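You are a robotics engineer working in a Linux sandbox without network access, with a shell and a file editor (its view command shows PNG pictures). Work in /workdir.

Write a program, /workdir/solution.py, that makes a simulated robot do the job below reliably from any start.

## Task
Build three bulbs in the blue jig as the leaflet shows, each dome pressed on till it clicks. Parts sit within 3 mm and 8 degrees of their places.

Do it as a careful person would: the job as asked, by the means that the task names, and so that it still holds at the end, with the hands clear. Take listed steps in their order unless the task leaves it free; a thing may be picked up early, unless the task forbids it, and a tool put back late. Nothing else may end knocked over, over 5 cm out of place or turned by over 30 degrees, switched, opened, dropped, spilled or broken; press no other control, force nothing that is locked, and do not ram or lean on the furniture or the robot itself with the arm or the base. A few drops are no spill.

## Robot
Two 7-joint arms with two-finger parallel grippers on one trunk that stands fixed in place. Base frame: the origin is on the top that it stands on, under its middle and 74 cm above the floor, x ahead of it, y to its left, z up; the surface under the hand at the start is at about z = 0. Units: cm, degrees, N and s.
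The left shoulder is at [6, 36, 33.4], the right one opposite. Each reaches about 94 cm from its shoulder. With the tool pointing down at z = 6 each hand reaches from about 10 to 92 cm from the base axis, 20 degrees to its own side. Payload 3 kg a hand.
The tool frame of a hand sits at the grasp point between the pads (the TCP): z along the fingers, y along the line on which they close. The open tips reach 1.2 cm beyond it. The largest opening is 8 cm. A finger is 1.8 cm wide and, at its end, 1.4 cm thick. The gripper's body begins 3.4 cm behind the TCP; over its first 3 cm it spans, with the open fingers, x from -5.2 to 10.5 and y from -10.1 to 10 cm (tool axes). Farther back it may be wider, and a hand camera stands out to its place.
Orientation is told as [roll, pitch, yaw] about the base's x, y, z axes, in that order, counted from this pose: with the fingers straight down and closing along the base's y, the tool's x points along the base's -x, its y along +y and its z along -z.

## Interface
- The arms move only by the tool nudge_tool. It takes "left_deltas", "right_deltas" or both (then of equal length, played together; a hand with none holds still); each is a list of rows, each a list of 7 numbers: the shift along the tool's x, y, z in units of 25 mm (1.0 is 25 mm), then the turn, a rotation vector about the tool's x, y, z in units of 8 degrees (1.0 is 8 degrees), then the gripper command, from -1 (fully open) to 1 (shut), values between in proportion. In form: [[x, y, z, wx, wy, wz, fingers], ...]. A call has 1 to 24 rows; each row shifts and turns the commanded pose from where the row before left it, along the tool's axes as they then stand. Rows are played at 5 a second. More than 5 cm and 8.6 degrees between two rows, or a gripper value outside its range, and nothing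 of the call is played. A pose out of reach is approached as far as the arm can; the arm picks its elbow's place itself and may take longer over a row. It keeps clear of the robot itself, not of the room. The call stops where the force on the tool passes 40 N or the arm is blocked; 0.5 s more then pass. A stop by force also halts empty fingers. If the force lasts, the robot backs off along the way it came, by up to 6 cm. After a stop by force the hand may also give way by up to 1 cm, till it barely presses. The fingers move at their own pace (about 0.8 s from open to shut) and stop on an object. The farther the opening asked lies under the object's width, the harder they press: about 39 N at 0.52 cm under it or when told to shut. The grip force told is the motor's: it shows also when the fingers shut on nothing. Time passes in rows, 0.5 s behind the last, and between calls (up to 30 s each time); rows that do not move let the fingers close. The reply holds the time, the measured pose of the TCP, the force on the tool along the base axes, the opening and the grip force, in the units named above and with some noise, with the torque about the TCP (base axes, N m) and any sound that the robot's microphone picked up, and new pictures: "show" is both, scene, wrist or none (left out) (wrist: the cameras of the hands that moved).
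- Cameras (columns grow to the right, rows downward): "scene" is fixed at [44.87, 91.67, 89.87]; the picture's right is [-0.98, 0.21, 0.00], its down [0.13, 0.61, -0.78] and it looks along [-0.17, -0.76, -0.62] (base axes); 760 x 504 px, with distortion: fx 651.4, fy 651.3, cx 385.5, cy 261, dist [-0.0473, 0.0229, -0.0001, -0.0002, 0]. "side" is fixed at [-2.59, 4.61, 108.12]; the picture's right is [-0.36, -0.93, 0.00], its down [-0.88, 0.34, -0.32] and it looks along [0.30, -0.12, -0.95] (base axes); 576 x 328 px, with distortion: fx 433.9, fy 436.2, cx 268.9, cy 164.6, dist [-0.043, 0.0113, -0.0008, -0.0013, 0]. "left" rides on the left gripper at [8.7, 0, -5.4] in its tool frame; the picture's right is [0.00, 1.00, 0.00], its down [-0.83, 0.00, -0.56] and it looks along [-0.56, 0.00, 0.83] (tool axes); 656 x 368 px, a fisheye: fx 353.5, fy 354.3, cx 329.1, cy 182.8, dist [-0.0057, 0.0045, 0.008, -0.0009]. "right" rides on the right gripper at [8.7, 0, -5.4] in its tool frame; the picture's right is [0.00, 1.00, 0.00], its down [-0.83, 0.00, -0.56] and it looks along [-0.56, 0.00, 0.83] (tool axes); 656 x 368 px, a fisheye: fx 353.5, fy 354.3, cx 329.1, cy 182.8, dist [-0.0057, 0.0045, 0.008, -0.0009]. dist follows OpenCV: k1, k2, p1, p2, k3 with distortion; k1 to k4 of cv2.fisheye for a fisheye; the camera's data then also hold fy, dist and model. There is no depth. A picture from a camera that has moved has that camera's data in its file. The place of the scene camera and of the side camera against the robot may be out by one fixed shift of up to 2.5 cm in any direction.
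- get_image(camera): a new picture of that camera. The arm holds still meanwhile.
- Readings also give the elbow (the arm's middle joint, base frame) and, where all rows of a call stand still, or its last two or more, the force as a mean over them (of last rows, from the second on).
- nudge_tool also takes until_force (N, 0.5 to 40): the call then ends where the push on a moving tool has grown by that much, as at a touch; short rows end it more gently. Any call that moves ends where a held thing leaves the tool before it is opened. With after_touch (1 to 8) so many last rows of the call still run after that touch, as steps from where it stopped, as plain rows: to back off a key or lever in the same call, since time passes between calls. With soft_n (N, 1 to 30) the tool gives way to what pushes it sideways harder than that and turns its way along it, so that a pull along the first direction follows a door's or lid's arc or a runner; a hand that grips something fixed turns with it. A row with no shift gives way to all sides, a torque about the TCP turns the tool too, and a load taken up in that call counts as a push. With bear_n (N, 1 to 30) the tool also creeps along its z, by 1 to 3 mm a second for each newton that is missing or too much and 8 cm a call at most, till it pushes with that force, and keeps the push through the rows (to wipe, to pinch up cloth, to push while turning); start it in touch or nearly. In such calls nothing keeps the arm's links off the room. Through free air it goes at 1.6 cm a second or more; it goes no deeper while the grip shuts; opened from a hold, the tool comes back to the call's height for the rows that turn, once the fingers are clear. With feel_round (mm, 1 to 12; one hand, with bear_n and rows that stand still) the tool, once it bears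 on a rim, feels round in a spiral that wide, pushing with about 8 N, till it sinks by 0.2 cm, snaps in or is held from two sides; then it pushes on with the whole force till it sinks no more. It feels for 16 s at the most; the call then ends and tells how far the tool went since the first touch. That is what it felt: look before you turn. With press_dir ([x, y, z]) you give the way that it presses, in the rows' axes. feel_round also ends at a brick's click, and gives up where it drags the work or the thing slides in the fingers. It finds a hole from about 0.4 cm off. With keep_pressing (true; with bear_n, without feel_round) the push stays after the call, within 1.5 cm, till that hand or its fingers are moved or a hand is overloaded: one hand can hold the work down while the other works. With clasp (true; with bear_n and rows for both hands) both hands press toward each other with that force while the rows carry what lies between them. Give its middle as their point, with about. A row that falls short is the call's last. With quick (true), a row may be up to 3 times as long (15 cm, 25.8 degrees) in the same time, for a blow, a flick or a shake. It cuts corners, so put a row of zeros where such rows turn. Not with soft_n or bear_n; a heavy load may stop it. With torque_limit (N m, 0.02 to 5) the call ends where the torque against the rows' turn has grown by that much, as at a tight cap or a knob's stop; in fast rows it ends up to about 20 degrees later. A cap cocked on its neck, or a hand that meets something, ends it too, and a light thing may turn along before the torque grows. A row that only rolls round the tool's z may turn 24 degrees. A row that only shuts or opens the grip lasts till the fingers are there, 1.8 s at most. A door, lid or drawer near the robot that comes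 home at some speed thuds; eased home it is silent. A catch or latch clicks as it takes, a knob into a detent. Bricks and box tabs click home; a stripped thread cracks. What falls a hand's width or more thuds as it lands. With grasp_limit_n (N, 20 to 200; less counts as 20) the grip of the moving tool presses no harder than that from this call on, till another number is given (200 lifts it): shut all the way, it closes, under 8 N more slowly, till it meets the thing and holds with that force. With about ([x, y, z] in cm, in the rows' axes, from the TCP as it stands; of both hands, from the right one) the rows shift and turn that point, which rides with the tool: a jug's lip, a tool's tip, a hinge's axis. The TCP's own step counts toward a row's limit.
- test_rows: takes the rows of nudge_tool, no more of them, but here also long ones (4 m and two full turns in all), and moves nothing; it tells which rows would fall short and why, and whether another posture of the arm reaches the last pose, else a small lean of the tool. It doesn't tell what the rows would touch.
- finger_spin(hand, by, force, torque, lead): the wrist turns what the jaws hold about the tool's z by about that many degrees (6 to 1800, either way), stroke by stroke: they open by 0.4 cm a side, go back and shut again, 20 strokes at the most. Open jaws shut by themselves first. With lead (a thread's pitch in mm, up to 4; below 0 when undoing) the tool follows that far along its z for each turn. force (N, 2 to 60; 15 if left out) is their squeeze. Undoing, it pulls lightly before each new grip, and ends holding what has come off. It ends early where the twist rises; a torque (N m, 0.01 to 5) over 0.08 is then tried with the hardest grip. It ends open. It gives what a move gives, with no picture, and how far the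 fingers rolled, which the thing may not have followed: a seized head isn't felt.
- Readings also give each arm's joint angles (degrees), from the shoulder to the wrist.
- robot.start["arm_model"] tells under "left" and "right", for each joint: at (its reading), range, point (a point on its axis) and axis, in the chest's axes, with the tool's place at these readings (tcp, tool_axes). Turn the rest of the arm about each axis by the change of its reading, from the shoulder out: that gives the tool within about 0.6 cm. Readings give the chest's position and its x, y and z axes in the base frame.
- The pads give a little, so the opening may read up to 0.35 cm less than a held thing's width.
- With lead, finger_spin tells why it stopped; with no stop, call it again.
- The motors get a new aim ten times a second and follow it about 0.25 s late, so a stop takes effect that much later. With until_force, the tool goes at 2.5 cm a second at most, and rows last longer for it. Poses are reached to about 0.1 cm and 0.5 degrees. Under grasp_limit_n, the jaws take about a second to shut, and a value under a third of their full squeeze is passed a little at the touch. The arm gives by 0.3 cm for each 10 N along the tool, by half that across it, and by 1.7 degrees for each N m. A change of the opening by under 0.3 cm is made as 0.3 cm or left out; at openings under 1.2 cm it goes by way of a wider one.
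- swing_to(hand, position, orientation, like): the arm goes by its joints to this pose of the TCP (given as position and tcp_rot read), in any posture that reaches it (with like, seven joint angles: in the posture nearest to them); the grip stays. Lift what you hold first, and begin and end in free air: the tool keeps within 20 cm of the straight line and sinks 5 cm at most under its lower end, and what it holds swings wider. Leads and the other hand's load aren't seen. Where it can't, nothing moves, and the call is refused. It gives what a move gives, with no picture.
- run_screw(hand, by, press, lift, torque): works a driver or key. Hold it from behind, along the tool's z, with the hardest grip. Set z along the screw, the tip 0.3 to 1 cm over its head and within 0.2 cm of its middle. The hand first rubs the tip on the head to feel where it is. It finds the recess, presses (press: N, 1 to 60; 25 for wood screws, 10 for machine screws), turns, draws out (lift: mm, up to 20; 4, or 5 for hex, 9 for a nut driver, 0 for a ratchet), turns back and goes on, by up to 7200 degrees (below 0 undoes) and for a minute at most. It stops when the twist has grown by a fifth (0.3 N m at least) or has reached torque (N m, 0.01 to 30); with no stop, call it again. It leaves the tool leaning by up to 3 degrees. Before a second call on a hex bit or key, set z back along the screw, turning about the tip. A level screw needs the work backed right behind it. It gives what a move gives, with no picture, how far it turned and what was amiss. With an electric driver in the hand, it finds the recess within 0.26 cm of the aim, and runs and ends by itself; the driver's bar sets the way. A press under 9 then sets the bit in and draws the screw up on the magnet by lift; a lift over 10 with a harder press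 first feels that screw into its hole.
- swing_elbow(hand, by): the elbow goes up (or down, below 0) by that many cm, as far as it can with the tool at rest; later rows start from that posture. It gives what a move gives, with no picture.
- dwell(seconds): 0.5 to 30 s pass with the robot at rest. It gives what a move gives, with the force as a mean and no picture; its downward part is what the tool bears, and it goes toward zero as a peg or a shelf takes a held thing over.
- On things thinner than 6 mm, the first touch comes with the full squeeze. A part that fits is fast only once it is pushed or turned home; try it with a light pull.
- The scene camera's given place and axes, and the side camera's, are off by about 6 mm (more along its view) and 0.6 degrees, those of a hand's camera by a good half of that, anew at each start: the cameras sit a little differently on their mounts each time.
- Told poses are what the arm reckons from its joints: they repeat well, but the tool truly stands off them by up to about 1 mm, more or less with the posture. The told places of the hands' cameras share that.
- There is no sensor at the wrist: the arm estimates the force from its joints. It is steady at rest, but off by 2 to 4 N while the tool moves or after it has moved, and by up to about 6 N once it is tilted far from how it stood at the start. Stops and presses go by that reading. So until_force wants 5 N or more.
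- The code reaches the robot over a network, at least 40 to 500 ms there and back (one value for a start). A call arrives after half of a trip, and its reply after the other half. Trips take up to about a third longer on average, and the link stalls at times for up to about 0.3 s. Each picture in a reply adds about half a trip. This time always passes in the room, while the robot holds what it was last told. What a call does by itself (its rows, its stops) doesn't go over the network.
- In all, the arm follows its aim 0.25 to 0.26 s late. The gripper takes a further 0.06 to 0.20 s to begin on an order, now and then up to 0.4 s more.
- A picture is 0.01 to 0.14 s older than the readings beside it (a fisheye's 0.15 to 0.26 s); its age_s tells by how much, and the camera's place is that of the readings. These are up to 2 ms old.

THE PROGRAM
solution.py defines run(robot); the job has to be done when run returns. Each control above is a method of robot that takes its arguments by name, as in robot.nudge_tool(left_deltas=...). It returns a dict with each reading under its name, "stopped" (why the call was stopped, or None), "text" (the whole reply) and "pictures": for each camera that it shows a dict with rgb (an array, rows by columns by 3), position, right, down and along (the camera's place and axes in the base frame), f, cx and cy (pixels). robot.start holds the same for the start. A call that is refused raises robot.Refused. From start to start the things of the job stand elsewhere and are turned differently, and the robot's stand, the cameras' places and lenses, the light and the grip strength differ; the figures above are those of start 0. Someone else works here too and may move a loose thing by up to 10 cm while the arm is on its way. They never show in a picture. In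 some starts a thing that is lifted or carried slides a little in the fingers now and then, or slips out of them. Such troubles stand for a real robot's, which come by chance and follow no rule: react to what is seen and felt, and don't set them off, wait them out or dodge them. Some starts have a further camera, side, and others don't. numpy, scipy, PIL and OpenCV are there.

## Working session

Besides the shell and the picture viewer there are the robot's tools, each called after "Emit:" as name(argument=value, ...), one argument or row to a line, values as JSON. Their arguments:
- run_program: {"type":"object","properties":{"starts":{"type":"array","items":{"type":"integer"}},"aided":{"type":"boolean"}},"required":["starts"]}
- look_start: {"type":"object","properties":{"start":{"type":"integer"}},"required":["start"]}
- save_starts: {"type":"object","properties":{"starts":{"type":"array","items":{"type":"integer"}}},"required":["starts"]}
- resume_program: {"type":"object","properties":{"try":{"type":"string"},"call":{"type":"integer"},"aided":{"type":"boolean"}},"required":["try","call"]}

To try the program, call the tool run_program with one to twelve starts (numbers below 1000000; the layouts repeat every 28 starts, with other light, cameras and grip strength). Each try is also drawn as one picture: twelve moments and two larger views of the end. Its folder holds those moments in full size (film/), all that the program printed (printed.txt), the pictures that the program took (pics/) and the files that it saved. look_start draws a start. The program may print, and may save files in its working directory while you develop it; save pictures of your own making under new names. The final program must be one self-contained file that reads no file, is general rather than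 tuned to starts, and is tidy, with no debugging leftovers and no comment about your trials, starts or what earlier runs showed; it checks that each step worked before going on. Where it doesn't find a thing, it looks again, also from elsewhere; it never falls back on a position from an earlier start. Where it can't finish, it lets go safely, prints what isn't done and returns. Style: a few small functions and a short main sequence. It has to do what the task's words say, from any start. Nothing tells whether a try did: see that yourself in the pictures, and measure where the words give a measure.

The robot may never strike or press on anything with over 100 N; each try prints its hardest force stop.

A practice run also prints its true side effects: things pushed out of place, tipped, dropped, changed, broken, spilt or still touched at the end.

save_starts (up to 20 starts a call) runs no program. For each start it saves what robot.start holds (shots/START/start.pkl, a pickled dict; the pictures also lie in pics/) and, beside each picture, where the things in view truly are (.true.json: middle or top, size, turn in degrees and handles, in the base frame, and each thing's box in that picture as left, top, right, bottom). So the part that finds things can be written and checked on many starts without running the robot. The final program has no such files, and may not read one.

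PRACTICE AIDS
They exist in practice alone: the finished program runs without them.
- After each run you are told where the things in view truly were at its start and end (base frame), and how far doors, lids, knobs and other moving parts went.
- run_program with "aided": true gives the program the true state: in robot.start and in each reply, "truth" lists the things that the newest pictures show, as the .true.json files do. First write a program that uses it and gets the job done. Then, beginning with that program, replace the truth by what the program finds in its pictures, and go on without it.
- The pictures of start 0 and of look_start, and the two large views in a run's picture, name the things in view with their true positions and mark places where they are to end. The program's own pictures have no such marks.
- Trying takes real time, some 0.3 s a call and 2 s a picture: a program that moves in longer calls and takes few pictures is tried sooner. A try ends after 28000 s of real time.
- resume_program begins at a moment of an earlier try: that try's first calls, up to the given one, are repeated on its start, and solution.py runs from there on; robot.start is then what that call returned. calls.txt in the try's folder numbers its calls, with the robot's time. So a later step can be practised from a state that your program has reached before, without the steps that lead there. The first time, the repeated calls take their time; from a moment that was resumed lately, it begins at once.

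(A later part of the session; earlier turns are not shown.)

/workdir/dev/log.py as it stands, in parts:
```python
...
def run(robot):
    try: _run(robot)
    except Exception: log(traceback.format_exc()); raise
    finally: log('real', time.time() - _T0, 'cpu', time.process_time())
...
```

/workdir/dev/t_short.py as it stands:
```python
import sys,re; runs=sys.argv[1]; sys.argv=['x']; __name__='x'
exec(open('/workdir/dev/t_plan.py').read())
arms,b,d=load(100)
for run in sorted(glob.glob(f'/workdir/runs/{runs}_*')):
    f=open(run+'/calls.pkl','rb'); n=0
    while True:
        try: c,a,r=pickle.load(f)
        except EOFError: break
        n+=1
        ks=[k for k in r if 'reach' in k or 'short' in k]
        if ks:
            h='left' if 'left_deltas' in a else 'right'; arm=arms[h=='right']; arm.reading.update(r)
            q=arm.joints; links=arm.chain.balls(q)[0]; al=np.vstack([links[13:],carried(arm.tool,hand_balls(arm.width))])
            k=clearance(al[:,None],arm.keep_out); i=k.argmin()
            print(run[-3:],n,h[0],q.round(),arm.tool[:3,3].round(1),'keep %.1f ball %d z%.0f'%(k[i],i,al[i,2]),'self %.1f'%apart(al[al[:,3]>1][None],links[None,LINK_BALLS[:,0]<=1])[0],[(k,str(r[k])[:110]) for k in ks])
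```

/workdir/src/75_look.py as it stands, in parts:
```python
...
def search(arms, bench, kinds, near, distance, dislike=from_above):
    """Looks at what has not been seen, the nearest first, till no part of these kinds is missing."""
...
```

Emit:
run_program(
  starts=[112,113,114,115,116,117,118,119,120,124,127,128],
  aided=true,
)

```text
start 112: the program ran to its end; ended at 703 s after 429 calls; force stops 0; side effects: none; picture: runs/022_start112/film.png
truly, at the start (base frame, cm): bulb body middle [48.7, 8.7, 3.4], turned -147.0 degrees; bulb driver middle [7.5, 7.7, 1.5], turned -10.0 degrees; diode plate middle [20.5, -26.7, 0.7], turned -174.0 degrees; bulb body middle [22.2, 26.7, 4.0], turned 54.0 degrees; bulb driver middle [29.5, 19.6, 2.1], turned 80.0 degrees; diode plate middle [19.6, -49.1, 0.7], turned -68.0 degrees; bulb body middle [19.4, -9.3, 3.4], turned -141.0 degrees; bulb driver middle [25.8, 13.8, 2.1], turned 21.0 degrees; diode plate middle [15.1, -62.6, 0.7], turned 139.0 degrees; opal dome middle [33.4, -32.1, 2.1], turned -107.0 degrees; opal dome middle [42.2, -12.7, 2.1], turned -163.0 degrees; opal dome middle [34.9, -53.4, 2.1], turned -72.0 degrees; leaflet middle [59.6, -18.6, 13.3], turned -92.0 degrees
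truly, at the end (base frame, cm): bulb body middle [29.2, -13.0, 4.6], turned -90.0 degrees; bulb driver middle [29.2, -21.8, 5.5], turned -90.0 degrees; diode plate middle [29.3, -21.8, 7.8], turned -114.0 degrees; bulb body middle [29.2, -21.8, 4.6], turned 90.0 degrees; bulb driver middle [29.2, -13.0, 5.5], turned -90.0 degrees; diode plate middle [29.2, -4.2, 7.8], turned -66.0 degrees; bulb body middle [29.2, -4.2, 4.6], turned -90.0 degrees; bulb driver middle [29.2, -4.3, 5.5], turned -90.0 degrees; opal dome middle [29.2, -4.2, 9.4], turned -47.0 degrees; opal dome middle [29.2, -13.0, 9.4], turned -162.0 degrees; opal dome middle [29.2, -21.8, 9.4], turned 48.0 degrees

start 113: the program ran to its end; ended at 675 s after 301 calls; force stops 0; side effects: none; picture: runs/022_start113/film.png
truly, at the start (base frame, cm): bulb body middle [18.4, 4.2, 3.4], turned -85.0 degrees; bulb driver middle [46.6, -21.0, 1.5], turned 167.0 degrees; diode plate middle [40.2, -25.3, 0.7], turned -142.0 degrees; bulb body middle [42.6, 3.5, 3.4], turned -177.0 degrees; bulb driver middle [9.1, 14.7, 1.5], turned -56.0 degrees; diode plate middle [20.0, -54.0, 0.7], turned -141.0 degrees; bulb body middle [26.6, 21.5, 3.4], turned 66.0 degrees; bulb driver middle [28.0, 6.6, 2.1], turned 98.0 degrees; diode plate middle [19.1, -32.5, 0.7], turned -147.0 degrees; opal dome middle [15.4, -23.4, 2.1], turned 173.0 degrees; opal dome middle [41.5, -41.4, 2.1], turned -128.0 degrees; opal dome middle [30.9, -41.4, 2.1], turned 59.0 degrees; leaflet middle [60.1, -16.6, 13.3], turned -86.0 degrees; scrap tray middle [32.2, 36.0, 1.5], turned -90.0 degrees
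truly, at the end (base frame, cm): bulb body middle [29.2, -14.2, 4.6], turned -90.0 degrees; bulb driver middle [46.6, -21.0, 1.5], turned 167.0 degrees; diode plate middle [46.1, 13.3, 0.7], turned -108.0 degrees; bulb body middle [29.2, -22.9, 4.6], turned 89.0 degrees; bulb driver middle [9.1, 14.7, 1.5], turned -56.0 degrees; diode plate middle [20.0, -54.0, 0.7], turned -141.0 degrees; bulb body middle [30.4, 26.0, 2.0], turned -92.0 degrees; bulb driver middle [28.0, 6.6, 2.1], turned 98.0 degrees; diode plate middle [19.1, -32.5, 0.7], turned -147.0 degrees; opal dome middle [15.4, -23.4, 2.1], turned 173.0 degrees; opal dome middle [41.5, -41.4, 2.1], turned -128.0 degrees; opal dome middle [46.0, -61.0, 2.1], turned 88.0 degrees
Not finished: no body can be brought into the jig [1, 1, 0]

start 114: the program ran to its end; ended at 902 s after 532 calls; force stops 0; side effects: none; picture: runs/022_start114/film.png
truly, at the start (base frame, cm): bulb body middle [50.8, 42.7, 3.4], turned -103.0 degrees; bulb driver middle [32.4, 30.1, 2.1], turned 158.0 degrees; diode plate middle [43.4, 5.6, 0.7], turned 179.0 degrees; bulb body middle [50.4, 30.8, 3.4], turned -31.0 degrees; bulb driver middle [42.1, 38.6, 1.5], turned 39.0 degrees; diode plate middle [12.4, 1.2, 0.7], turned 20.0 degrees; bulb body middle [13.4, 24.8, 3.4], turned 113.0 degrees; bulb driver middle [41.7, 53.8, 1.5], turned 53.0 degrees; diode plate middle [2.4, -23.8, 0.7], turned 141.0 degrees; opal dome middle [38.9, -4.0, 2.1], turned -25.0 degrees; opal dome middle [21.4, -9.4, 2.1], turned 52.0 degrees; opal dome middle [28.6, -26.1, 2.1], turned -102.0 degrees; scrap tray middle [32.2, 66.0, 1.5], turned -90.0 degrees; leaflet middle [59.9, 2.4, 13.3], turned -93.0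 degrees
truly, at the end (base frame, cm): bulb body middle [29.2, 7.0, 4.6], turned -92.0 degrees; bulb driver middle [29.2, 15.8, 5.5], turned -90.0 degrees; diode plate middle [29.2, 7.0, 7.8], turned -152.0 degrees; bulb body middle [29.2, -1.8, 4.6], turned -90.0 degrees; bulb driver middle [29.2, -1.8, 5.5], turned -90.0 degrees; diode plate middle [29.2, 15.8, 7.8], turned -65.0 degrees; bulb driver middle [29.2, 6.9, 5.5], turned -92.0 degrees; diode plate middle [29.2, -1.8, 7.8], turned 170.0 degrees; opal dome middle [29.2, -1.8, 9.4], turned -25.0 degrees; opal dome middle [29.2, 15.8, 9.4], turned -71.0 degrees

start 115: the program ran to its end; ended at 649 s after 423 calls; force stops 0; side effects: none; picture: runs/022_start115/film.png
truly, at the start (base frame, cm): bulb body middle [28.5, 25.9, 4.0], turned 14.0 degrees; bulb driver middle [26.9, 40.4, 1.5], turned 130.0 degrees; diode plate middle [23.2, 3.9, 0.7], turned -101.0 degrees; bulb body middle [12.9, 0.5, 3.4], turned 83.0 degrees; bulb driver middle [41.3, 7.8, 1.5], turned 111.0 degrees; diode plate middle [14.8, -10.5, 0.7], turned -103.0 degrees; bulb body middle [46.4, 23.8, 3.4], turned -1.0 degrees; bulb driver middle [40.5, 33.7, 1.5], turned -28.0 degrees; diode plate middle [44.9, -17.3, 0.7], turned 164.0 degrees; opal dome middle [27.0, -22.8, 2.1], turned 172.0 degrees; opal dome middle [23.9, -49.5, 2.1], turned -53.0 degrees; opal dome middle [17.4, -23.4, 2.1], turned 172.0 degrees; leaflet middle [62.2, -12.6, 13.3], turned -90.0 degrees; scrap tray middle [32.2, 56.0, 1.5], turned -90.0 degrees
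truly, at the end (base frame, cm): bulb body middle [29.2, 5.8, 4.6], turned 90.0 degrees; bulb driver middle [29.2, -3.0, 5.5], turned -90.0 degrees; diode plate middle [29.2, 5.7, 7.8], turned 169.0 degrees; bulb body middle [29.2, -3.0, 4.6], turned 90.0 degrees; bulb driver middle [29.2, -11.8, 5.5], turned -88.0 degrees; diode plate middle [29.2, -11.8, 7.8], turned -70.0 degrees; bulb body middle [29.2, -11.8, 4.6], turned -89.0 degrees; bulb driver middle [29.3, 5.8, 5.5], turned -91.0 degrees; diode plate middle [29.2, -3.0, 7.8], turned 164.0 degrees; opal dome middle [29.2, -11.8, 9.4], turned 144.0 degrees; opal dome middle [29.2, 5.8, 9.4], turned 7.0 degrees; opal dome middle [29.2, -3.0, 9.4], turned -158.0 degrees

start 116: the program ran to its end; ended at 865 s after 463 calls; force stops 0; side effects: none; picture: runs/022_start116/film.png
truly, at the start (base frame, cm): bulb body middle [39.4, -4.5, 3.4], turned 85.0 degrees; bulb driver middle [28.4, 24.3, 2.1], turned 84.0 degrees; diode plate middle [21.1, -38.9, 0.7], turned 30.0 degrees; bulb body middle [22.6, 9.9, 4.0], turned -180.0 degrees; bulb driver middle [16.3, 4.3, 1.5], turned 129.0 degrees; diode plate middle [39.2, -58.5, 0.7], turned 56.0 degrees; bulb body middle [16.0, -9.3, 3.4], turned -91.0 degrees; bulb driver middle [33.1, -5.1, 1.5], turned 110.0 degrees; diode plate middle [30.6, -46.3, 0.7], turned -91.0 degrees; opal dome middle [40.2, -22.1, 2.1], turned -43.0 degrees; opal dome middle [6.9, -16.5, 2.1], turned -79.0 degrees; opal dome middle [39.9, -37.2, 2.1], turned -161.0 degrees; leaflet middle [56.1, -0.2, 13.3], turned -90.0 degrees
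truly, at the end (base frame, cm): bulb body middle [29.2, -13.0, 4.6], turned 90.0 degrees; diode plate middle [29.2, -4.1, 7.8], turned -32.0 degrees; bulb body middle [29.2, -21.8, 4.6], turned 90.0 degrees; bulb body middle [29.2, -4.2, 4.6], turned -91.0 degrees; diode plate middle [29.2, -21.7, 7.8], turned -30.0 degrees; opal dome middle [29.2, -13.0, 9.4], turned -73.0 degrees; opal dome middle [29.2, -4.2, 9.4], turned -51.0 degrees; opal dome middle [29.2, -21.8, 9.4], turned -71.0 degrees

start 117: the program ran to its end; ended at 860 s after 513 calls; force stops 0; side effects: none; picture: runs/022_start117/film.png
truly, at the start (base frame, cm): bulb body middle [33.1, 26.3, 3.4], turned -43.0 degrees; bulb driver middle [31.0, -3.7, 1.5], turned -27.0 degrees; diode plate middle [46.0, -52.9, 0.7], turned 176.0 degrees; bulb body middle [8.0, -14.3, 3.4], turned 58.0 degrees; bulb driver middle [19.1, 22.4, 2.1], turned 50.0 degrees; diode plate middle [36.4, -51.3, 0.7], turned 94.0 degrees; bulb body middle [2.2, 17.5, 3.4], turned -175.0 degrees; bulb driver middle [35.8, -1.0, 1.5], turned 153.0 degrees; diode plate middle [5.3, -23.0, 0.7], turned 170.0 degrees; opal dome middle [38.6, -25.4, 2.1], turned 163.0 degrees; opal dome middle [36.1, -34.8, 2.1], turned -164.0 degrees; opal dome middle [19.0, -57.9, 2.1], turned 136.0 degrees; leaflet middle [56.3, -16.3, 13.3], turned -91.0 degrees
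truly, at the end (base frame, cm): bulb body middle [24.2, -18.0, 4.6], turned -90.0 degrees; diode plate middle [24.2, -18.0, 7.8], turned -154.0 degrees; bulb body middle [24.2, -9.2, 4.6], turned 91.0 degrees; diode plate middle [24.2, -9.2, 7.8], turned 155.0 degrees; bulb body middle [24.2, -26.8, 4.6], turned 90.0 degrees; diode plate middle [24.2, -26.9, 7.8], turned 141.0 degrees; opal dome middle [24.2, -18.0, 9.4], turned 162.0 degrees; opal dome middle [24.2, -9.2, 9.4], turned -163.0 degrees; opal dome middle [24.2, -26.8, 9.4], turned -74.0 degrees

start 118: the program ran to its end; ended at 1033 s after 598 calls; force stops 0; side effects: none; picture: runs/022_start118/film.png
truly, at the start (base frame, cm): bulb body middle [34.7, -24.6, 4.0], turned -144.0 degrees; bulb driver middle [21.9, -15.8, 2.1], turned 125.0 degrees; diode plate middle [17.1, -82.9, 0.7], turned -119.0 degrees; bulb body middle [12.7, -22.3, 3.4], turned 27.0 degrees; bulb driver middle [35.3, -46.5, 1.5], turned 53.0 degrees; diode plate middle [28.2, -76.5, 0.7], turned -6.0 degrees; bulb body middle [42.5, -41.5, 3.4], turned 72.0 degrees; bulb driver middle [34.8, -35.3, 1.5], turned 122.0 degrees; diode plate middle [35.6, -61.5, 0.7], turned -163.0 degrees; opal dome middle [17.7, -67.1, 2.1], turned -142.0 degrees; opal dome middle [45.7, -82.4, 2.1], turned 3.0 degrees; opal dome middle [33.5, -90.7, 2.1], turned 75.0 degrees; leaflet middle [61.1, -30.9, 13.3], turned -92.0 degrees; scrap tray middle [32.2, 16.0, 1.5], turned -90.0 degrees
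truly, at the end (base frame, cm): bulb body middle [29.2, -43.0, 4.6], turned 91.0 degrees; bulb driver middle [29.2, -34.2, 5.5], turned -88.0 degrees; bulb body middle [29.2, -51.8, 4.6], turned 91.0 degrees; bulb driver middle [29.2, -51.8, 5.5], turned -89.0 degrees; diode plate middle [29.1, -34.1, 7.8], turned 59.0 degrees; bulb body middle [29.2, -34.2, 4.6], turned 92.0 degrees; bulb driver middle [29.2, -43.0, 5.5], turned -90.0 degrees; diode plate middle [29.1, -51.8, 7.8], turned 168.0 degrees; opal dome middle [29.2, -43.0, 9.4], turned -112.0 degrees; opal dome middle [29.2, -51.8, 9.4], turned -26.0 degrees; opal dome middle [29.2, -34.2, 9.4], turned 162.0 degrees

start 119: the program ran to its end; ended at 1069 s after 611 calls; force stops 0; side effects: none; picture: runs/022_start119/film.png
truly, at the start (base frame, cm): bulb body middle [23.7, 14.7, 3.4], turned -107.0 degrees; bulb driver middle [42.9, 47.9, 1.5], turned -132.0 degrees; diode plate middle [35.4, -14.6, 0.7], turned 128.0 degrees; bulb body middle [36.6, 17.9, 3.4], turned 59.0 degrees; bulb driver middle [37.3, 9.4, 1.5], turned 29.0 degrees; diode plate middle [24.5, -25.4, 0.7], turned 106.0 degrees; bulb body middle [14.7, 25.2, 3.4], turned -92.0 degrees; bulb driver middle [45.2, 35.9, 1.5], turned 89.0 degrees; diode plate middle [12.3, 1.4, 0.7], turned 116.0 degrees; opal dome middle [22.6, -37.9, 2.1], turned -84.0 degrees; opal dome middle [42.9, -33.1, 2.1], turned -142.0 degrees; opal dome middle [37.8, -1.6, 2.1], turned -107.0 degrees; leaflet middle [58.2, -3.2, 13.3], turned -100.0 degrees
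truly, at the end (base frame, cm): bulb body middle [29.2, 7.0, 4.6], turned -94.0 degrees; bulb driver middle [29.3, 15.8, 5.5], turned -90.0 degrees; diode plate middle [29.2, -1.8, 7.8], turned 129.0 degrees; bulb body middle [29.2, 15.8, 4.6], turned 90.0 degrees; bulb driver middle [29.2, -1.8, 5.5], turned -87.0 degrees; diode plate middle [29.2, 15.8, 7.8], turned 136.0 degrees; bulb body middle [29.2, -1.8, 4.6], turned -86.0 degrees; bulb driver middle [29.2, 7.0, 5.5], turned -94.0 degrees; diode plate middle [29.2, 7.1, 7.8], turned 23.0 degrees; opal dome middle [29.2, -1.8, 9.4], turned -80.0 degrees; opal dome middle [29.2, 15.8, 9.4], turned -52.0 degrees; opal dome middle [29.2, 7.0, 9.4], turned -170.0 degrees

start 120: the program ran to its end; ended at 941 s after 588 calls; force stops 0; side effects: none; picture: runs/022_start120/film.png
truly, at the start (base frame, cm): bulb body middle [11.4, -6.8, 3.4], turned -177.0 degrees; bulb driver middle [40.7, -5.0, 1.5], turned -128.0 degrees; diode plate middle [21.5, -44.2, 0.7], turned 109.0 degrees; bulb body middle [42.8, -42.1, 3.4], turned 116.0 degrees; bulb driver middle [16.5, -51.2, 1.5], turned -131.0 degrees; diode plate middle [7.0, -69.2, 0.7], turned -125.0 degrees; bulb body middle [44.3, -21.6, 3.4], turned -138.0 degrees; bulb driver middle [13.3, -27.1, 1.5], turned -2.0 degrees; diode plate middle [7.2, -52.9, 0.7], turned -146.0 degrees; opal dome middle [38.6, -31.0, 2.1], turned -112.0 degrees; opal dome middle [40.7, -68.9, 2.1], turned -124.0 degrees; opal dome middle [50.8, -73.6, 2.1], turned 20.0 degrees; leaflet middle [61.2, -41.7, 13.3], turned -89.0 degrees; scrap tray middle [32.2, 16.0, 1.5], turned -90.0 degrees
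truly, at the end (base frame, cm): bulb body middle [29.2, -43.0, 4.6], turned 91.0 degrees; bulb driver middle [29.2, -34.2, 5.5], turned -88.0 degrees; diode plate middle [29.2, -34.2, 7.8], turned 140.0 degrees; bulb body middle [29.2, -34.2, 4.6], turned 92.0 degrees; bulb driver middle [29.2, -51.8, 5.5], turned -90.0 degrees; bulb body middle [29.2, -51.8, 4.6], turned -90.0 degrees; bulb driver middle [29.2, -43.1, 5.5], turned -89.0 degrees; opal dome middle [29.2, -43.0, 9.4], turned -111.0 degrees; opal dome middle [29.2, -51.8, 9.4], turned -153.0 degrees; opal dome middle [29.2, -34.2, 9.4], turned 114.0 degrees

start 124: the program ran to its end; ended at 758 s after 496 calls; force stops 0; side effects: none; picture: runs/022_start124/film.png
truly, at the start (base frame, cm): bulb body middle [37.7, 6.5, 3.4], turned 11.0 degrees; bulb driver middle [8.7, 7.8, 1.5], turned -138.0 degrees; diode plate middle [29.5, -34.8, 0.7], turned 118.0 degrees; bulb body middle [50.0, 16.3, 3.4], turned 78.0 degrees; bulb driver middle [28.7, 10.9, 2.1], turned 135.0 degrees; diode plate middle [11.4, -47.6, 0.7], turned -59.0 degrees; bulb body middle [18.7, -10.8, 3.4], turned 22.0 degrees; bulb driver middle [23.3, -15.9, 0.8], turned 2.0 degrees; diode plate middle [19.2, -25.5, 0.7], turned 77.0 degrees; opal dome middle [30.8, -60.4, 2.1], turned -134.0 degrees; opal dome middle [36.7, -23.6, 2.1], turned 139.0 degrees; opal dome middle [27.7, -50.1, 2.1], turned -180.0 degrees; leaflet middle [54.7, -17.5, 13.3], turned -97.0 degrees
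truly, at the end (base frame, cm): bulb body middle [29.2, -4.2, 4.6], turned 89.0 degrees; bulb driver middle [29.2, -21.7, 5.5], turned -89.0 degrees; diode plate middle [29.2, -4.2, 7.8], turned 118.0 degrees; bulb body middle [29.2, -21.8, 4.6], turned 91.0 degrees; bulb driver middle [29.2, -4.2, 5.5], turned -91.0 degrees; diode plate middle [29.2, -13.0, 7.8], turned 1.0 degrees; bulb body middle [29.2, -13.0, 4.6], turned 91.0 degrees; bulb driver middle [29.2, -13.0, 5.5], turned -89.0 degrees; diode plate middle [29.2, -21.8, 7.8], turned 176.0 degrees; opal dome middle [29.2, -21.8, 9.4], turned -103.0 degrees; opal dome middle [29.2, -13.0, 9.4], turned 109.0 degrees; opal dome middle [29.2, -4.2, 9.4], turned -60.0 degrees

start 127: the program ran to its end; ended at 934 s after 520 calls; force stops 0; side effects: none; picture: runs/022_start127/film.png
truly, at the start (base frame, cm): bulb body middle [4.8, -22.1, 3.4], turned 52.0 degrees; bulb driver middle [30.3, -15.9, 2.1], turned 157.0 degrees; diode plate middle [22.2, -64.9, 0.7], turned 102.0 degrees; bulb body middle [40.7, -30.0, 3.4], turned -29.0 degrees; bulb driver middle [20.9, -30.8, 1.5], turned 111.0 degrees; diode plate middle [20.0, -81.8, 0.7], turned -143.0 degrees; bulb body middle [23.1, 3.6, 3.4], turned -117.0 degrees; bulb driver middle [31.6, -7.1, 2.1], turned 131.0 degrees; diode plate middle [47.6, -71.3, 0.7], turned -100.0 degrees; opal dome middle [31.0, -63.2, 2.1], turned 109.0 degrees; opal dome middle [4.2, -56.8, 2.1], turned 95.0 degrees; opal dome middle [47.8, -54.9, 2.1], turned -60.0 degrees; leaflet middle [58.9, -24.8, 13.3], turned -92.0 degrees
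truly, at the end (base frame, cm): bulb body middle [29.2, -46.8, 4.6], turned -89.0 degrees; diode plate middle [29.2, -29.2, 7.8], turned 158.0 degrees; bulb body middle [29.2, -29.2, 4.6], turned -87.0 degrees; bulb driver middle [29.2, -38.0, 5.5], turned -90.0 degrees; diode plate middle [29.2, -46.9, 7.8], turned -55.0 degrees; bulb body middle [29.2, -38.0, 4.6], turned 90.0 degrees; bulb driver middle [29.2, -29.1, 5.5], turned -87.0 degrees; diode plate middle [29.3, -38.0, 7.8], turned -43.0 degrees; opal dome middle [29.2, -46.8, 9.4], turned 140.0 degrees; opal dome middle [29.2, -38.0, 9.4], turned 94.0 degrees; opal dome middle [29.2, -29.2, 9.4], turned -23.0 degrees

start 128: the program ran to its end; ended at 880 s after 554 calls; force stops 0; side effects: bulb body is still touched; bulb driver does not stay where it was left; bulb body does not stay where it was left; picture: runs/022_start128/film.png
truly, at the start (base frame, cm): bulb body middle [41.3, -26.1, 3.4], turned 100.0 degrees; bulb driver middle [53.1, -10.6, 1.5], turned -151.0 degrees; diode plate middle [24.5, -61.8, 0.7], turned 41.0 degrees; bulb body middle [3.7, -17.2, 3.4], turned -53.0 degrees; bulb driver middle [32.6, -16.2, 2.1], turned 172.0 degrees; diode plate middle [42.0, -44.6, 0.7], turned -86.0 degrees; bulb body middle [33.7, -36.8, 3.4], turned -28.0 degrees; bulb driver middle [17.4, -31.5, 1.5], turned -160.0 degrees; diode plate middle [23.1, -78.2, 0.7], turned 129.0 degrees; opal dome middle [42.8, -67.7, 2.1], turned 92.0 degrees; opal dome middle [20.7, -88.8, 2.1], turned 65.0 degrees; opal dome middle [9.7, -54.3, 2.1], turned -133.0 degrees; leaflet middle [59.3, -41.7, 13.3], turned -85.0 degrees
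truly, at the end (base frame, cm): bulb body middle [29.2, -34.2, 4.6], turned 90.0 degrees; diode plate middle [24.5, -61.8, 0.7], turned 41.0 degrees; bulb body middle [29.2, -51.8, 4.6], turned -91.0 degrees; bulb driver middle [16.0, -93.0, 52.2], turned -80.0 degrees; diode plate middle [42.0, -44.6, 0.7], turned -86.0 degrees; bulb body middle [16.1, -93.3, 51.4], turned -80.0 degrees; bulb driver middle [46.1, -1.3, 1.5], turned 150.0 degrees; diode plate middle [23.1, -78.2, 0.7], turned 129.0 degrees; opal dome middle [42.8, -67.7, 2.1], turned 92.0 degrees; opal dome middle [20.7, -88.8, 2.1], turned 65.0 degrees; opal dome middle [9.7, -54.3, 2.1], turned -133.0 degrees
Not finished: a driver could not be fitted [1, 1, 1]
```

```bash
cd /workdir; python3 dev/brief.py 022 128 113 | cut -c1-330; cat > dev/odd.py <<'EOF'
"""Only the picks where something unusual happened. usage: odd.py RUN"""
import subprocess, sys, re
out = subprocess.run(['python3', '/workdir/dev/brief.py', *sys.argv[1:]], capture_output=True, text=True).stdout
head = ''
for l in out.splitlines():
    if l.startswith('=='): head = l[3:]; shifts = 0; continue
    shifts += ' sN ' in l
    rel = [abs(int(x)) for m in re.findall(r'REL\[([^\]]*)\]', l) for x in m.split()[:2] if x != 'nan']
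    odd = '<' in l or 'recover' in l or len(re.findall('REL', l)) > 1 or max(rel, default=0) > 16 or 'THUD' in l or 'NOTE' in l or 'plan' in l or '?' in l or re.search(r' m0\.[0-4]', l) or re.search(r' t-?[4-9]( |$)', l[l.find('!'):][:14] if '!' in l else '') or 'Error' in l
    if odd and not l.startswith('end'): print(head[-3:], l[:230])
    if l.startswith('end'): print(head[-3:], l.split()[1], 'shifts', shifts)
EOF
python3 dev/odd.py 022 112 114 115 116 117 118 119 120 124 127
```

```text
== 022_start113
 search
65 r plate (19,-32) sN c15.9 <the right hand didn't get to its place> recover search
80 r plate (19,-32) sN c16.4 <the right hand didn't get to its place> recover search
96 r plate (19,-32) sN c20.2 <the right hand didn't get to its place> recover search
112 r plate (19,-32) sN c20.4 <the right hand didn't get to its place> recover search
128 r plate (19,-32) sN c17.2 <the right hand didn't get to its place> recover search
144 r plate (19,-32) sN c21.3 <the right hand didn't get to its place> recover search t-85
160 r body (18,4) s0 c3.8 m0.86 REL[0 0 -5] !1.07 t0 t4
183 l body (43,3) s1 c1.7 m0.85 REL[6 -2 -12] !1.15 t1 t68
209 r body (27,21) s2 c5.4 !3.73 LEFT THE recover search
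231 r dome (31,-41) sN c9.4 !z4.02 <something is in the way to the dome> recover search
248 r dome (24,-43) sN c12.8 RR m1.00 !-0.03
274 l plate (40,-25) sN c4.6 m0.98 !-0.17
end 675.0s real 801 cpu 153
== 022_start128
 NO NO NO NO NO NO NO NO NO NO NO NO search
68 l driver (17,-32) sN c17.5 m0.80 !0.10 t-28
93 r body (34,-37) s1 c6.8 m0.85 REL[14 -5 -11] !0.71 t0 t-80
120 r body (41,-26) s0 c6.1 R m0.80 REL[6 1 -10] !0.76 t1 t-53
151 l body (4,-17) sN c13.4 m0.83 !-0.12 t0
172 r body (12,-13) s2 c6.8 !3.83 LEFT THE recover search t1
194 r body (12,-14) s2 c6.5 m0.83 REL[11 -2 -13] !0.83 <the body doesn't sit right> recover put_aside RR m0.86 !-0.45 search t0
246 r body (36,-79) s2 c5.7 RR m0.81 REL[9 -11 -10] !0.79 t-1
273 r driver (32,-17) s1 c9.2 RRRRR m0.87 REL[-63 -2 58] !4.89 m0.86 REL[-57 1 51] !4.89 m0.86 REL[-68 19 -8]? !4.91 m0.87 REL[-67 20 -10]? !4.86 m0.87 REL[-45 -4 41] !4.84 m0.86 REL[-72 23 -12]? !4.90 m0.86 REL[-69 -1 58] !4.17 m0.48 REL[-48 20 545]? !5.98 <the driver doesn't go in> recover put_aside RR m0.52 !2.65 search
end 880.2s real 1193 cpu 163
112 144 r driver (26,14) s0 c2.6 m0.88 REL[-20 8 17] !z8.18 p-0.02
112 702.9s shifts 1
114 64 l body (14,25) s1 c9.5 <the left hand didn't get to its place> recover search t0
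114 80 l body (13,25) s1 c10.2 <the left hand didn't get to its place> recover search t1
114 95 l body (14,25) s2 c13.6 <the left hand didn't get to its place> recover search t-1
114 111 l body (14,25) s2 c14.1 <the left hand didn't get to its place> recover search t-31
114 358 l plate (2,-24) sN c12.0 NO <there is no clear way> recover search
114 365 l plate (2,-24) sN c11.3 NO <there is no clear way> recover search
114 372 r plate (2,-24) sN c15.4 RRRRR <the right arm finds no way> recover search
114 385 l plate (2,-24) sN c15.9 <the left hand didn't get to its place> recover put_aside m0.62 !-0.03 search
114 461 l dome (21,-9) s1 c1.3 m0.78 REL[10 3 12] !7.84 m0.54 REL[7 -2 3] !7.63 !z12.7 SNAP p0.05
114 902.4s shifts 5
115 649.4s shifts 1
116 185 r driver (12,13) s0 c2.0 m0.90 REL[-19 -3 17] !z8.21 p0.01
116 215 r driver (28,24) s1 c5.9 m0.91 REL[-24 1 18] !z8.2 p-0.00
116 272 r plate (21,-39) s1 c10.1 <the right hand didn't get to its place> recover search
116 865.0s shifts 2
117 87 l body (8,-14) s0 c2.0 m0.85 REL[5 -6 -15] !1.19 t1 t5
117 116 r body (2,18) s1 c7.1 NO recover put_aside m0.88 !-0.07 search t-43
117 860.1s shifts 3
118 173 r body (13,-22) s2 c11.9 REFIT-NO <the body isn't where it was> recover search t27
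118 192 r body (7,-17) s2 c9.8 NO <there is no clear way> recover search t0
118 199 r body (7,-17) s2 c11.8 NO <there is no clear way> recover search t0
118 466 r dome (33,-91) s0 c6.3 RR m0.75 REL[6 5 16] !7.67 m0.70 REL[3 4 10] !7.69 m0.67 REL[1 -0 17] !7.73 m0.77 REL[-5 -4 17] !7.72 m0.75 REL[-3 2 20] !7.71 m0.75 REL[2 5 18] !7.70 m0.73 REL[-5 1 16] !7.94 m0.73 REL[-14 -1 14] !7.83
118 1032.4s shifts 2
119 85 r body (24,15) s1 c1.6 m0.84 REL[4 1 -11] !1.16 t-4 t59
119 133 l body (15,25) s2 c10.0 <the left hand didn't get to its place> recover search t0
119 154 l body (15,25) s2 c10.1 <the left hand didn't get to its place> recover search t-1
119 176 l body (15,25) s2 c13.9 <the left hand didn't get to its place> recover search t0
119 195 l body (15,25) s2 c14.3 <the left hand didn't get to its place> recover search t0
119 501 r dome (23,-38) s2 c9.8 RRRR m0.81 REL[-15 6 22] !7.79 m0.89 REL[-10 6 18] !7.78 m0.78 REL[-13 1 20] !7.82 m0.73 REL[-8 2 14] !7.79 m0.89 REL[-8 3 25] !7.83 m0.81 REL[-17 -0 18] !7.82 m0.78 REL[-10 3 17] !7.84 m0.78 REL[-16 7 
119 1069.0s shifts 3
120 69 r plate (21,-44) sN c16.5 NO <there is no clear way> recover search
120 76 r plate (21,-44) sN c16.4 <the fingers have missed the plate> recover search
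120 118 l driver (13,-27) sN c20.3 NO <there is no clear way> recover search
120 128 r driver (13,-27) sN c20.7 RRR <the right arm finds no way> recover search
120 137 l driver (13,-27) sN c24.5 RR <the left arm finds no way> recover search
120 148 r driver (13,-27) sN c25.6 RRR <the right hand didn't get to its place> recover put_aside R m0.86 !-0.09 search
120 940.9s shifts 8
124 274 l plate (19,-25) s1 c3.6 <the fingers have missed the plate> recover search
124 758.4s shifts 3
127 117 r body (5,-22) s1 c13.5 <the right hand didn't get to its place> recover search NO t-1
127 139 r body (5,-22) s1 c17.5 <the right hand didn't get to its place> recover search t63
127 934.0s shifts 2
```

```bash
cd /workdir && sed -i "s/print(run\[-3:\],n,h\[0\].*/c=al[i,:3]-arms[int(al[i,1]<0)].base; print(run[-3:],n,h[0],q.astype(int),arm.tool[:3,3].round(1),'lean%.0f w%.1f'%(180-tilt_of(arm.tool),arm.width),'keep %.1f ball %d'%(k[i],i-9),c.round(1),'self %.1f'%apart(al[al[:,3]>1][None],links[None,LINK_BALLS[:,0]<=1])[0],re.sub(r'row \\\\d+|the arm would meet the| and .* degrees|\\\\(1 is at the shoulder\\\\)','',str(r[ks[0]]))[:60])/" dev/t_short.py && python3 dev/t_short.py 022 | cut -c1-200
```

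```text
112 416 r [ 113    8  -87  147 -163  -32  117] [ 29.2 -21.6  15.9] lean0 w0.0 keep 8.0 ball -9 [20.2 13.7 55.1] self 8.9  (: joint 5, 6, 7 at its end ; short by 0.8 cm)
113 72 r [  36   12  -39  162 -156  -28  -11] [ 19.2 -32.6   9.4] lean18 w3.4 keep 0.6 ball 38 [10.6  3.3 15.6] self 4.4  (:  robot's body; short by 0.9 cm)
113 88 r [ -2  11  35 162 157 -28  10] [ 19.2 -32.4   9.5] lean18 w3.4 keep 0.7 ball 36 [10.9  2.4 15.6] self 4.4  (:  robot's body; short by 0.9 cm)
113 104 r [  36   12  -39  162 -155  -28  -12] [ 19.2 -32.6   9.4] lean18 w3.4 keep 0.6 ball 38 [10.6  3.3 15.6] self 4.4  (:  robot's body; short by 0.9 cm)
113 120 r [ -3  11  36 162 157 -27  10] [ 19.2 -32.4   9.4] lean18 w3.4 keep 0.6 ball 36 [10.8  2.4 15.6] self 4.4  (:  robot's body; short by 0.9 cm)
113 136 r [-31  16  52 161 158 -28  27] [ 19.2 -32.5   9.3] lean18 w3.4 keep 0.8 ball 36 [10.6  3.6 15.5] self 4.5  (:  robot's body; short by 0.9 cm)
113 139 r [-45  11  66 161 164 -32  21] [ 19.2 -32.5  11.7] lean18 w3.4 keep 0.7 ball 36 [10.6  3.6 17.9] self 3.5  (: joint 5, 6 at its end ; short by 0.6 cm)
113 152 r [-30  15  52 161 158 -28  27] [ 19.2 -32.5   9.3] lean18 w3.4 keep 0.7 ball 36 [10.6  3.6 15.5] self 4.5  (:  robot's body; short by 0.9 cm)
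113 155 r [-44  11  64 161 164 -32  20] [ 19.2 -32.5  11.7] lean18 w3.4 keep 0.7 ball 36 [10.6  3.6 17.9] self 3.6  (: joint 5, 6 at its end ; short by 0.6 cm)
114 73 l [  88   13  -46  162 -157  -28  -17] [13.5 24.8  9.6] lean18 w8.0 keep 0.4 ball 36 [ 6.  -9.  15.8] self 4.1  (:  robot's body; short by 0.9 cm)
114 75 l [ 103    7  -59  162 -164  -32   -8] [13.5 24.8 12. ] lean18 w8.0 keep 0.4 ball 36 [ 6.  -9.1 18.2] self 3.6  (: joint 5, 6 at its end ; short by 0.6 cm)
114 87 l [ 112   16  -59  161 -159  -29  -34] [13.5 24.7  9.6] lean18 w8.0 keep 0.5 ball 38 [ 5.8 -9.3 15.8] self 4.2  (:  robot's body; short by 0.9 cm)
114 89 l [ 126   13  -72  161 -163  -32  -29] [13.5 24.7 11.8] lean18 w8.0 keep 0.5 ball 38 [ 5.8 -9.2 18. ] self 2.7  (: joint 5, 6 at its end ; short by 0.7 cm)
114 102 l [  89   13  -47  162 -155  -29  -18] [13.5 24.8  9.6] lean18 w8.0 keep 0.5 ball 36 [ 5.9 -9.1 15.8] self 4.2  (:  robot's body; short by 0.9 cm)
114 104 l [  98    7  -54  162 -164  -32   -6] [13.5 24.8 12. ] lean18 w8.0 keep 0.4 ball 36 [ 6.  -9.1 18.2] self 3.8  (: joint 5, 6 at its end ; short by 0.6 cm)
114 118 l [ 28  12  44 162 156 -28  14] [13.5 24.9  9.7] lean18 w8.0 keep 0.4 ball 38 [ 6.3 -8.8 15.8] self 4.1  (:  robot's body; short by 0.3 cm)
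114 120 l [ 11   6  58 162 163 -32   4] [13.4 24.9 12.3] lean18 w8.0 keep 0.3 ball 38 [ 6.3 -8.7 18.4] self 3.4  (: joint 5, 6 at its end ; short by 0.4 cm)
114 398 l [  15   92   69  121 -123   51   43] [  2.6 -23.5   2. ] lean29 w1.1 keep 0.7 ball 50 [-2.1 11.2  1.5] self 19.1  (:  robot's body; short by 1.4 cm)
116 283 r [  -8   18   20  159  149  -23 -167] [ 21.2 -38.8   6.3] lean18 w3.3 keep 0.1 ball 42 [ 9.5 -6.  15. ] self 4.0  (:  robot's body; short by 0.7 cm)
116 454 r [ 113    8  -87  148 -163  -32  101] [ 29.1 -21.8  15.8] lean0 w0.0 keep 8.0 ball -9 [20.2 13.6 55.1] self 7.4  (: joint 5, 6 at its end ; short by 0.8 cm)
118 182 r [  71    5  -23  160 -164  -32    6] [ 12.7 -22.3  12.1] lean18 w7.8 keep 2.0 ball 10 [11.   5.2 16.4] self 5.7  (: joint 5, 6 at its end ; short by 1.1 cm)
119 143 l [ 25  12  42 162 156 -28  14] [14.6 25.3  9.6] lean18 w7.8 keep 0.6 ball 38 [ 7.2 -8.5 15.7] self 4.4  (:  robot's body; short by 1.0 cm)
119 145 l [ 15   6  49 162 164 -32   3] [14.5 25.4 12.2] lean18 w7.8 keep 0.6 ball 38 [ 7.1 -8.4 18.3] self 4.0  (: joint 5, 6 at its end ; short by 0.4 cm)
119 165 l [  82   13  -44  161 -156  -28  -17] [14.7 25.2  9.4] lean18 w7.8 keep 0.8 ball 36 [ 6.9 -8.9 15.6] self 4.6  (:  robot's body; short by 1.0 cm)
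119 167 l [  90    7  -50  161 -164  -32   -6] [14.6 25.2 11.9] lean18 w7.8 keep 0.8 ball 36 [ 6.9 -8.8 18.1] self 4.2  (: joint 5, 6 at its end ; short by 0.5 cm)
119 187 l [ 14  14  46 161 158 -29  20] [14.7 25.2  9.5] lean18 w7.8 keep 0.8 ball 38 [ 6.8 -9.  15.6] self 4.5  (:  robot's body; short by 0.9 cm)
119 189 l [  3   9  56 161 164 -32  13] [14.6 25.2 11.7] lean18 w7.8 keep 0.8 ball 38 [ 6.7 -9.  17.9] self 4.2  (: joint 5, 6 at its end ; short by 0.7 cm)
119 203 l [  82   13  -45  161 -156  -29  -17] [14.6 25.3  9.5] lean18 w7.8 keep 0.7 ball 36 [ 6.9 -8.7 15.7] self 4.4  (:  robot's body; short by 0.9 cm)
119 205 l [  91    7  -52  161 -164  -32   -7] [14.6 25.3 12. ] lean18 w7.8 keep 0.7 ball 36 [ 6.9 -8.7 18.2] self 4.1  (: joint 5, 6 at its end ; short by 0.5 cm)
120 163 r [-17  31  48 163 -32  60  27] [ 13.6 -26.8   3.3] lean55 w1.7 keep 0.2 ball 62 [7.8 7.7 3.2] self 5.0  (:  robot's body; short by 1.0 cm)
120 165 r [-17  31  48 163 -32  60  27] [ 13.6 -26.8   3.3] lean55 w1.7 keep 0.2 ball 62 [7.8 7.7 3.2] self 5.0  (:  robot's body; short by 1.3 cm)
124 481 r [ -53    9   90  148  163  -32 -175] [ 29.1 -21.8  16. ] lean0 w0.0 keep 8.0 ball 42 [17.   7.7 22.2] self 8.5  (: joint 5, 6 at its end ; short by 0.8 cm)
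127 128 r [ 113   12  -34  161 -157  -27  -10] [  4.9 -22.1   9.2] lean18 w8.0 keep 0.9 ball 38 [-1.3 11.3 15.4] self 4.7  (:  robot's body; short by 0.8 cm)
127 150 r [ 114   12  -36  161 -156  -28  -11] [  4.9 -22.    9.2] lean18 w8.0 keep 1.0 ball 38 [-1.4 11.4 15.4] self 4.8  (:  robot's body; short by 0.8 cm)
```

```bash
cd /workdir && sed -n 1,50p runs/022_start128/log.txt | sed -E 's/\.[0-9]+\b//g; s/ +/ /g' | cut -c1-170; grep -h -E "fit_mount" runs/022_*/log.txt | cut -c1-150
```

```text
 7 11 find_jig 
 11 16 pic 1 r T[ 33 -17 45][-10 33 32]
 14 20 pic 2 r T[ 33 -44 32][ 5 34. -17]
 14 20 calibrate left 
 20 32 pic 3 l T[ 29 -38 12][-16 34 138]
 25 43 pic 4 l T[ 30 -36 18][-17 24 -20]
 32 60 pic 5 l T[ 27 -37 11][-35 27 69]
 32 60 fit_mount = [T[ 0 0 -0][0. 0. 0.] T[ 29 -43 -0][ -0. 0. -90] 0] 
 32 60 = 0 (5.3s)
 32 60 calibrate right 
 32 60 NO ROUTE left [ 43 52 28 96 -38 -1 -193] [-80. -10. 0. 105. 0. 65. 0.] [ 28. -37 12 15 92 54]
 32 60 NO ROUTE left [ 43 52 28 96 -38 -1 -193] [-80. -10. 0. 105. 0. 65. 0.] [ 28. -37 12 15 92 54]
 32 60 NO ROUTE left [ 43 52 28 96 -38 -1 -193] [-80. -10. 0. 105. 0. 65. 0.] [ 28. -37 12 15 92 54]
 32 60 NO ROUTE left [ 43 52 28 96 -38 -1 -193] [-80. -10. 0. 105. 0. 65. 0.] [ 28. -37 12 15 92 54]
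 32 60 NO ROUTE left [ 43 52 28 96 -38 -1 -193] [-80. -10. 0. 105. 0. 65. 0.] [ 28. -37 12 15 92 54]
 32 60 NO ROUTE left [ 43 52 28 96 -38 -1 -193] [-80. -10. 0. 105. 0. 65. 0.] [ 28. -37 12 15 92 54]
 32 60 NO ROUTE left [ 43 52 28 96 -38 -1 -193] [-80. -10. 0. 105. 0. 65. 0.] [ 28. -37 12 15 92 54]
 32 60 NO ROUTE left [ 43 52 28 96 -38 -1 -193] [-80. -10. 0. 105. 0. 65. 0.] [ 28. -37 12 15 92 54]
 32 60 NO ROUTE left [ 43 52 28 96 -38 -1 -193] [-80. -10. 0. 105. 0. 65. 0.] [ 28. -37 12 15 92 54]
 32 60 = 0 (18.7s)
 32 60 NO ROUTE left [ 43 52 28 96 -38 -1 -193] [-80. -10. 0. 105. 0. 65. 0.] [ 28. -37 12 15 92 54]
 32 60 NO ROUTE left [ 43 52 28 96 -38 -1 -193] [-80. -10. 0. 105. 0. 65. 0.] [ 28. -37 12 15 92 54]
 32 60 NO ROUTE left [ 43 52 28 96 -38 -1 -193] [-80. -10. 0. 105. 0. 65. 0.] [ 28. -37 12 15 92 54]
 37 96 pic 6 l T[ 38 -39 32][-33 22 109]
 43 107 pic 7 r T[ 21 -45 32][ 9 33 -29]
 46 111 pic 8 r T[19 0 32][-21. 30. 67]
 49 115 pic 9 r T[43 -0 32][-13 32 42]
 49 115 search [body driver plate dome] [ 29 -43 -0. ] 36
 52 124 pic 10 r T[ 46 -45 28][ 4. 34 -12]
 55 129 pic 11 r T[ 10 -57 28][ 23 29. -74]
 58 134 pic 12 r T[ 27 -63 28][ 16 31 -51]
 61 138 pic 13 r T[ 47 -26 28][-4. 34 12]
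 64 143 pic 14 r T[ 50 -69 28][ 11. 33 -35]
 64 143 ===== body [3, 3, 3, 3]
 64 143 inspect <driver [ 16 -31 0. ] yaw-163 tilt0 m0 d44>
 68 155 pic 15 r T[ 22 -28 12][-9. 45 21]
 68 155 pick <plan left <driver [ 17 -31 0. ] yaw-160 tilt0 m0 d22> cost17 sockNone goal[46. -1 0. ] g[-83. 0. 160.]>
 76 174 pic 16 l T[ 17 -31 10][-9 54 18]
 76 174 REFIT driver True moved [0 0 0. ] err [ 0 -0 0. ] tilt 0/0 yaw -160/-160
 82 187 set_down <plan left <driver [ 17 -31 0. ] yaw-160 tilt0 m0 d22> cost17 sockNone goal[46. -1 0. ] g[-83. 0. 160.]>
 84 188 pic 17 l T[46 -1 8][ 14 53 -27]
 84 188 HELD driver m0 w0 prior err [0 0 0. ] err [ 0 -0 -0] tilt 0/0 yaw 150/150
 87 194 ! row 8 F by as much [46 -1 2] w 0 foot 0
 89 197 inspect <body [ 33 -36 -0] yaw0 tilt0 m0 d39>
 93 202 pic 18 l T[ 37 -35 11][-6 33 19]
 93 202 pocket_turn = -28 
 93 202 pick <plan right <body [ 33 -36 -0] yaw-28 tilt0 m0 d21> cost6 sock1 goal[ 29 -43 1 ] g[ 0. -0. 15.]>
 101 220 pic 19 r T[ 33 -36 10][ -0 0 -12]
 101 220 REFIT body True moved [-0 -0 -0] err [-0 -0 -0] tilt 0/0 yaw -28/-28
 106 228 insert <plan right <body [ 33 -36 -0] yaw-28 tilt0 m0 d21> cost6 sock1 goal[ 29 -43 1 ] g[ 0. -0. 15.]>
  27   44.7    fit_mount = [T[0.18 0.12 0.81][ 0.6 -0.1 -0.4] T[ 29.06 -13.07   0.01][ -0.1  -0.  -90.3] 0.89] 
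  41   69.3    fit_mount = [T[ 0.06 -0.14 -0.61][-0.1 -0.1  0.2] T[ 29.21 -12.99  -0.01][ -0.   0. -90.] 0.92] 
  27   52.6    fit_mount = [T[0.12 0.1  0.4 ][-0.2  0.  -0.9] T[ 29.19 -23.17   0.  ][ -0.   -0.  -89.5] 0.95] 
  43   89.4    fit_mount = [T[0.41 0.27 0.36][0.3 0.2 0.1] T[ 29.2  -22.97  -0.01][ -0.   -0.  -90.1] 1.00] 
  22   36.6    fit_mount = [T[-0.09  0.02 -0.12][-0.3 -0.   0.1] T[29.14  7.   -0.  ][  0.    0.  -90.2] 0.95] 
  36   62.7    fit_mount = [T[ 0.3  -0.12  0.53][ 0.1  0.3 -0.5] T[29.32  7.04  0.02][  0.    0.  -89.9] 0.98] 
  27   42.8    fit_mount = [T[-0.17 -0.17 -0.27][-0.1  0.1 -0.2] T[29.31 -3.   -0.  ][ -0.  -0. -90.] 0.96] 
  41   68.4    fit_mount = [T[-0.21  0.12 -0.3 ][-0.4 -0.3  0.1] T[29.19 -3.02 -0.02][  0.    0.  -90.1] 0.98] 
  27   50.0    fit_mount = [T[-0.02  0.4   0.51][-0.4  0.1 -0.2] T[ 29.05 -12.91   0.  ][ -0.    0.  -89.9] 0.90] 
  41   76.7    fit_mount = [T[ 0.3  -0.21 -0.83][ 0.1 -0.3  0.5] T[ 29.26 -12.94  -0.01][  0.    0.  -90.5] 0.93] 
  27   46.9    fit_mount = [T[-0.21 -0.14 -0.65][-0.1  0.7 -0.5] T[ 24.17 -17.84  -0.01][ -0.    0.  -89.6] 0.98] 
  41   73.2    fit_mount = [T[-0.15 -0.05 -0.41][0.2 0.  0.1] T[ 24.21 -18.05  -0.04][  0.   0. -90.] 0.93] 
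  28   52.8    fit_mount = [T[ 0.01 -0.08  0.82][-0.1 -0.1 -0.1] T[ 29.29 -43.12   0.03][  0.   0. -90.] 0.92] 
  44   83.9    fit_mount = [T[ 0.24 -0.   -0.27][-0.2  0.3 -0.2] T[ 29.17 -42.99  -0.01][ -0.   -0.  -89.9] 0.98] 
  23   39.4    fit_mount = [T[ 0.01 -0.03  0.74][-0.  -0.3  0.2] T[29.2   6.95  0.01][ -0.    0.  -90.2] 0.91] 
  37   66.6    fit_mount = [T[ 0.33 -0.21 -0.67][-0.4  0.4  0.1] T[29.13  7.12 -0.  ][  0.    0.  -89.8] 0.92] 
  28   54.1    fit_mount = [T[ 0.05 -0.24  0.2 ][-0.4  0.   0.6] T[ 29.24 -43.1    0.  ][  0.    0.  -90.2] 0.90] 
  44   84.8    fit_mount = [T[0.09 0.19 0.32][0.1 0.1 0.1] T[ 29.15 -42.94  -0.03][  0.    0.  -89.6] 0.99] 
  27   42.8    fit_mount = [T[-0.11 -0.03  0.08][-0.2  0.2 -0.2] T[ 29.12 -12.9    0.01][ -0.1  -0.  -89.8] 0.89] 
  41   65.3    fit_mount = [T[0.32 0.08 0.44][-0.4  0.4  0.1] T[ 29.23 -12.98   0.01][ -0.   -0.  -90.1] 0.86] 
  28   49.9    fit_mount = [T[-0.1   0.21 -0.5 ][-0.6 -0.2  0.1] T[ 29.31 -37.91   0.02][ -0.    0.  -90.1] 0.86] 
  44   80.6    fit_mount = [T[-0.06 -0.16  0.35][-0.1  0.3 -0. ] T[ 29.19 -38.04  -0.03][ -0.    0.  -89.8] 0.93] 
  32   60.2    fit_mount = [T[ 0.29  0.15 -0.15][0. 0. 0.] T[ 29.21 -43.16  -0.04][ -0.    0.  -90.2] 0.88] 
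```

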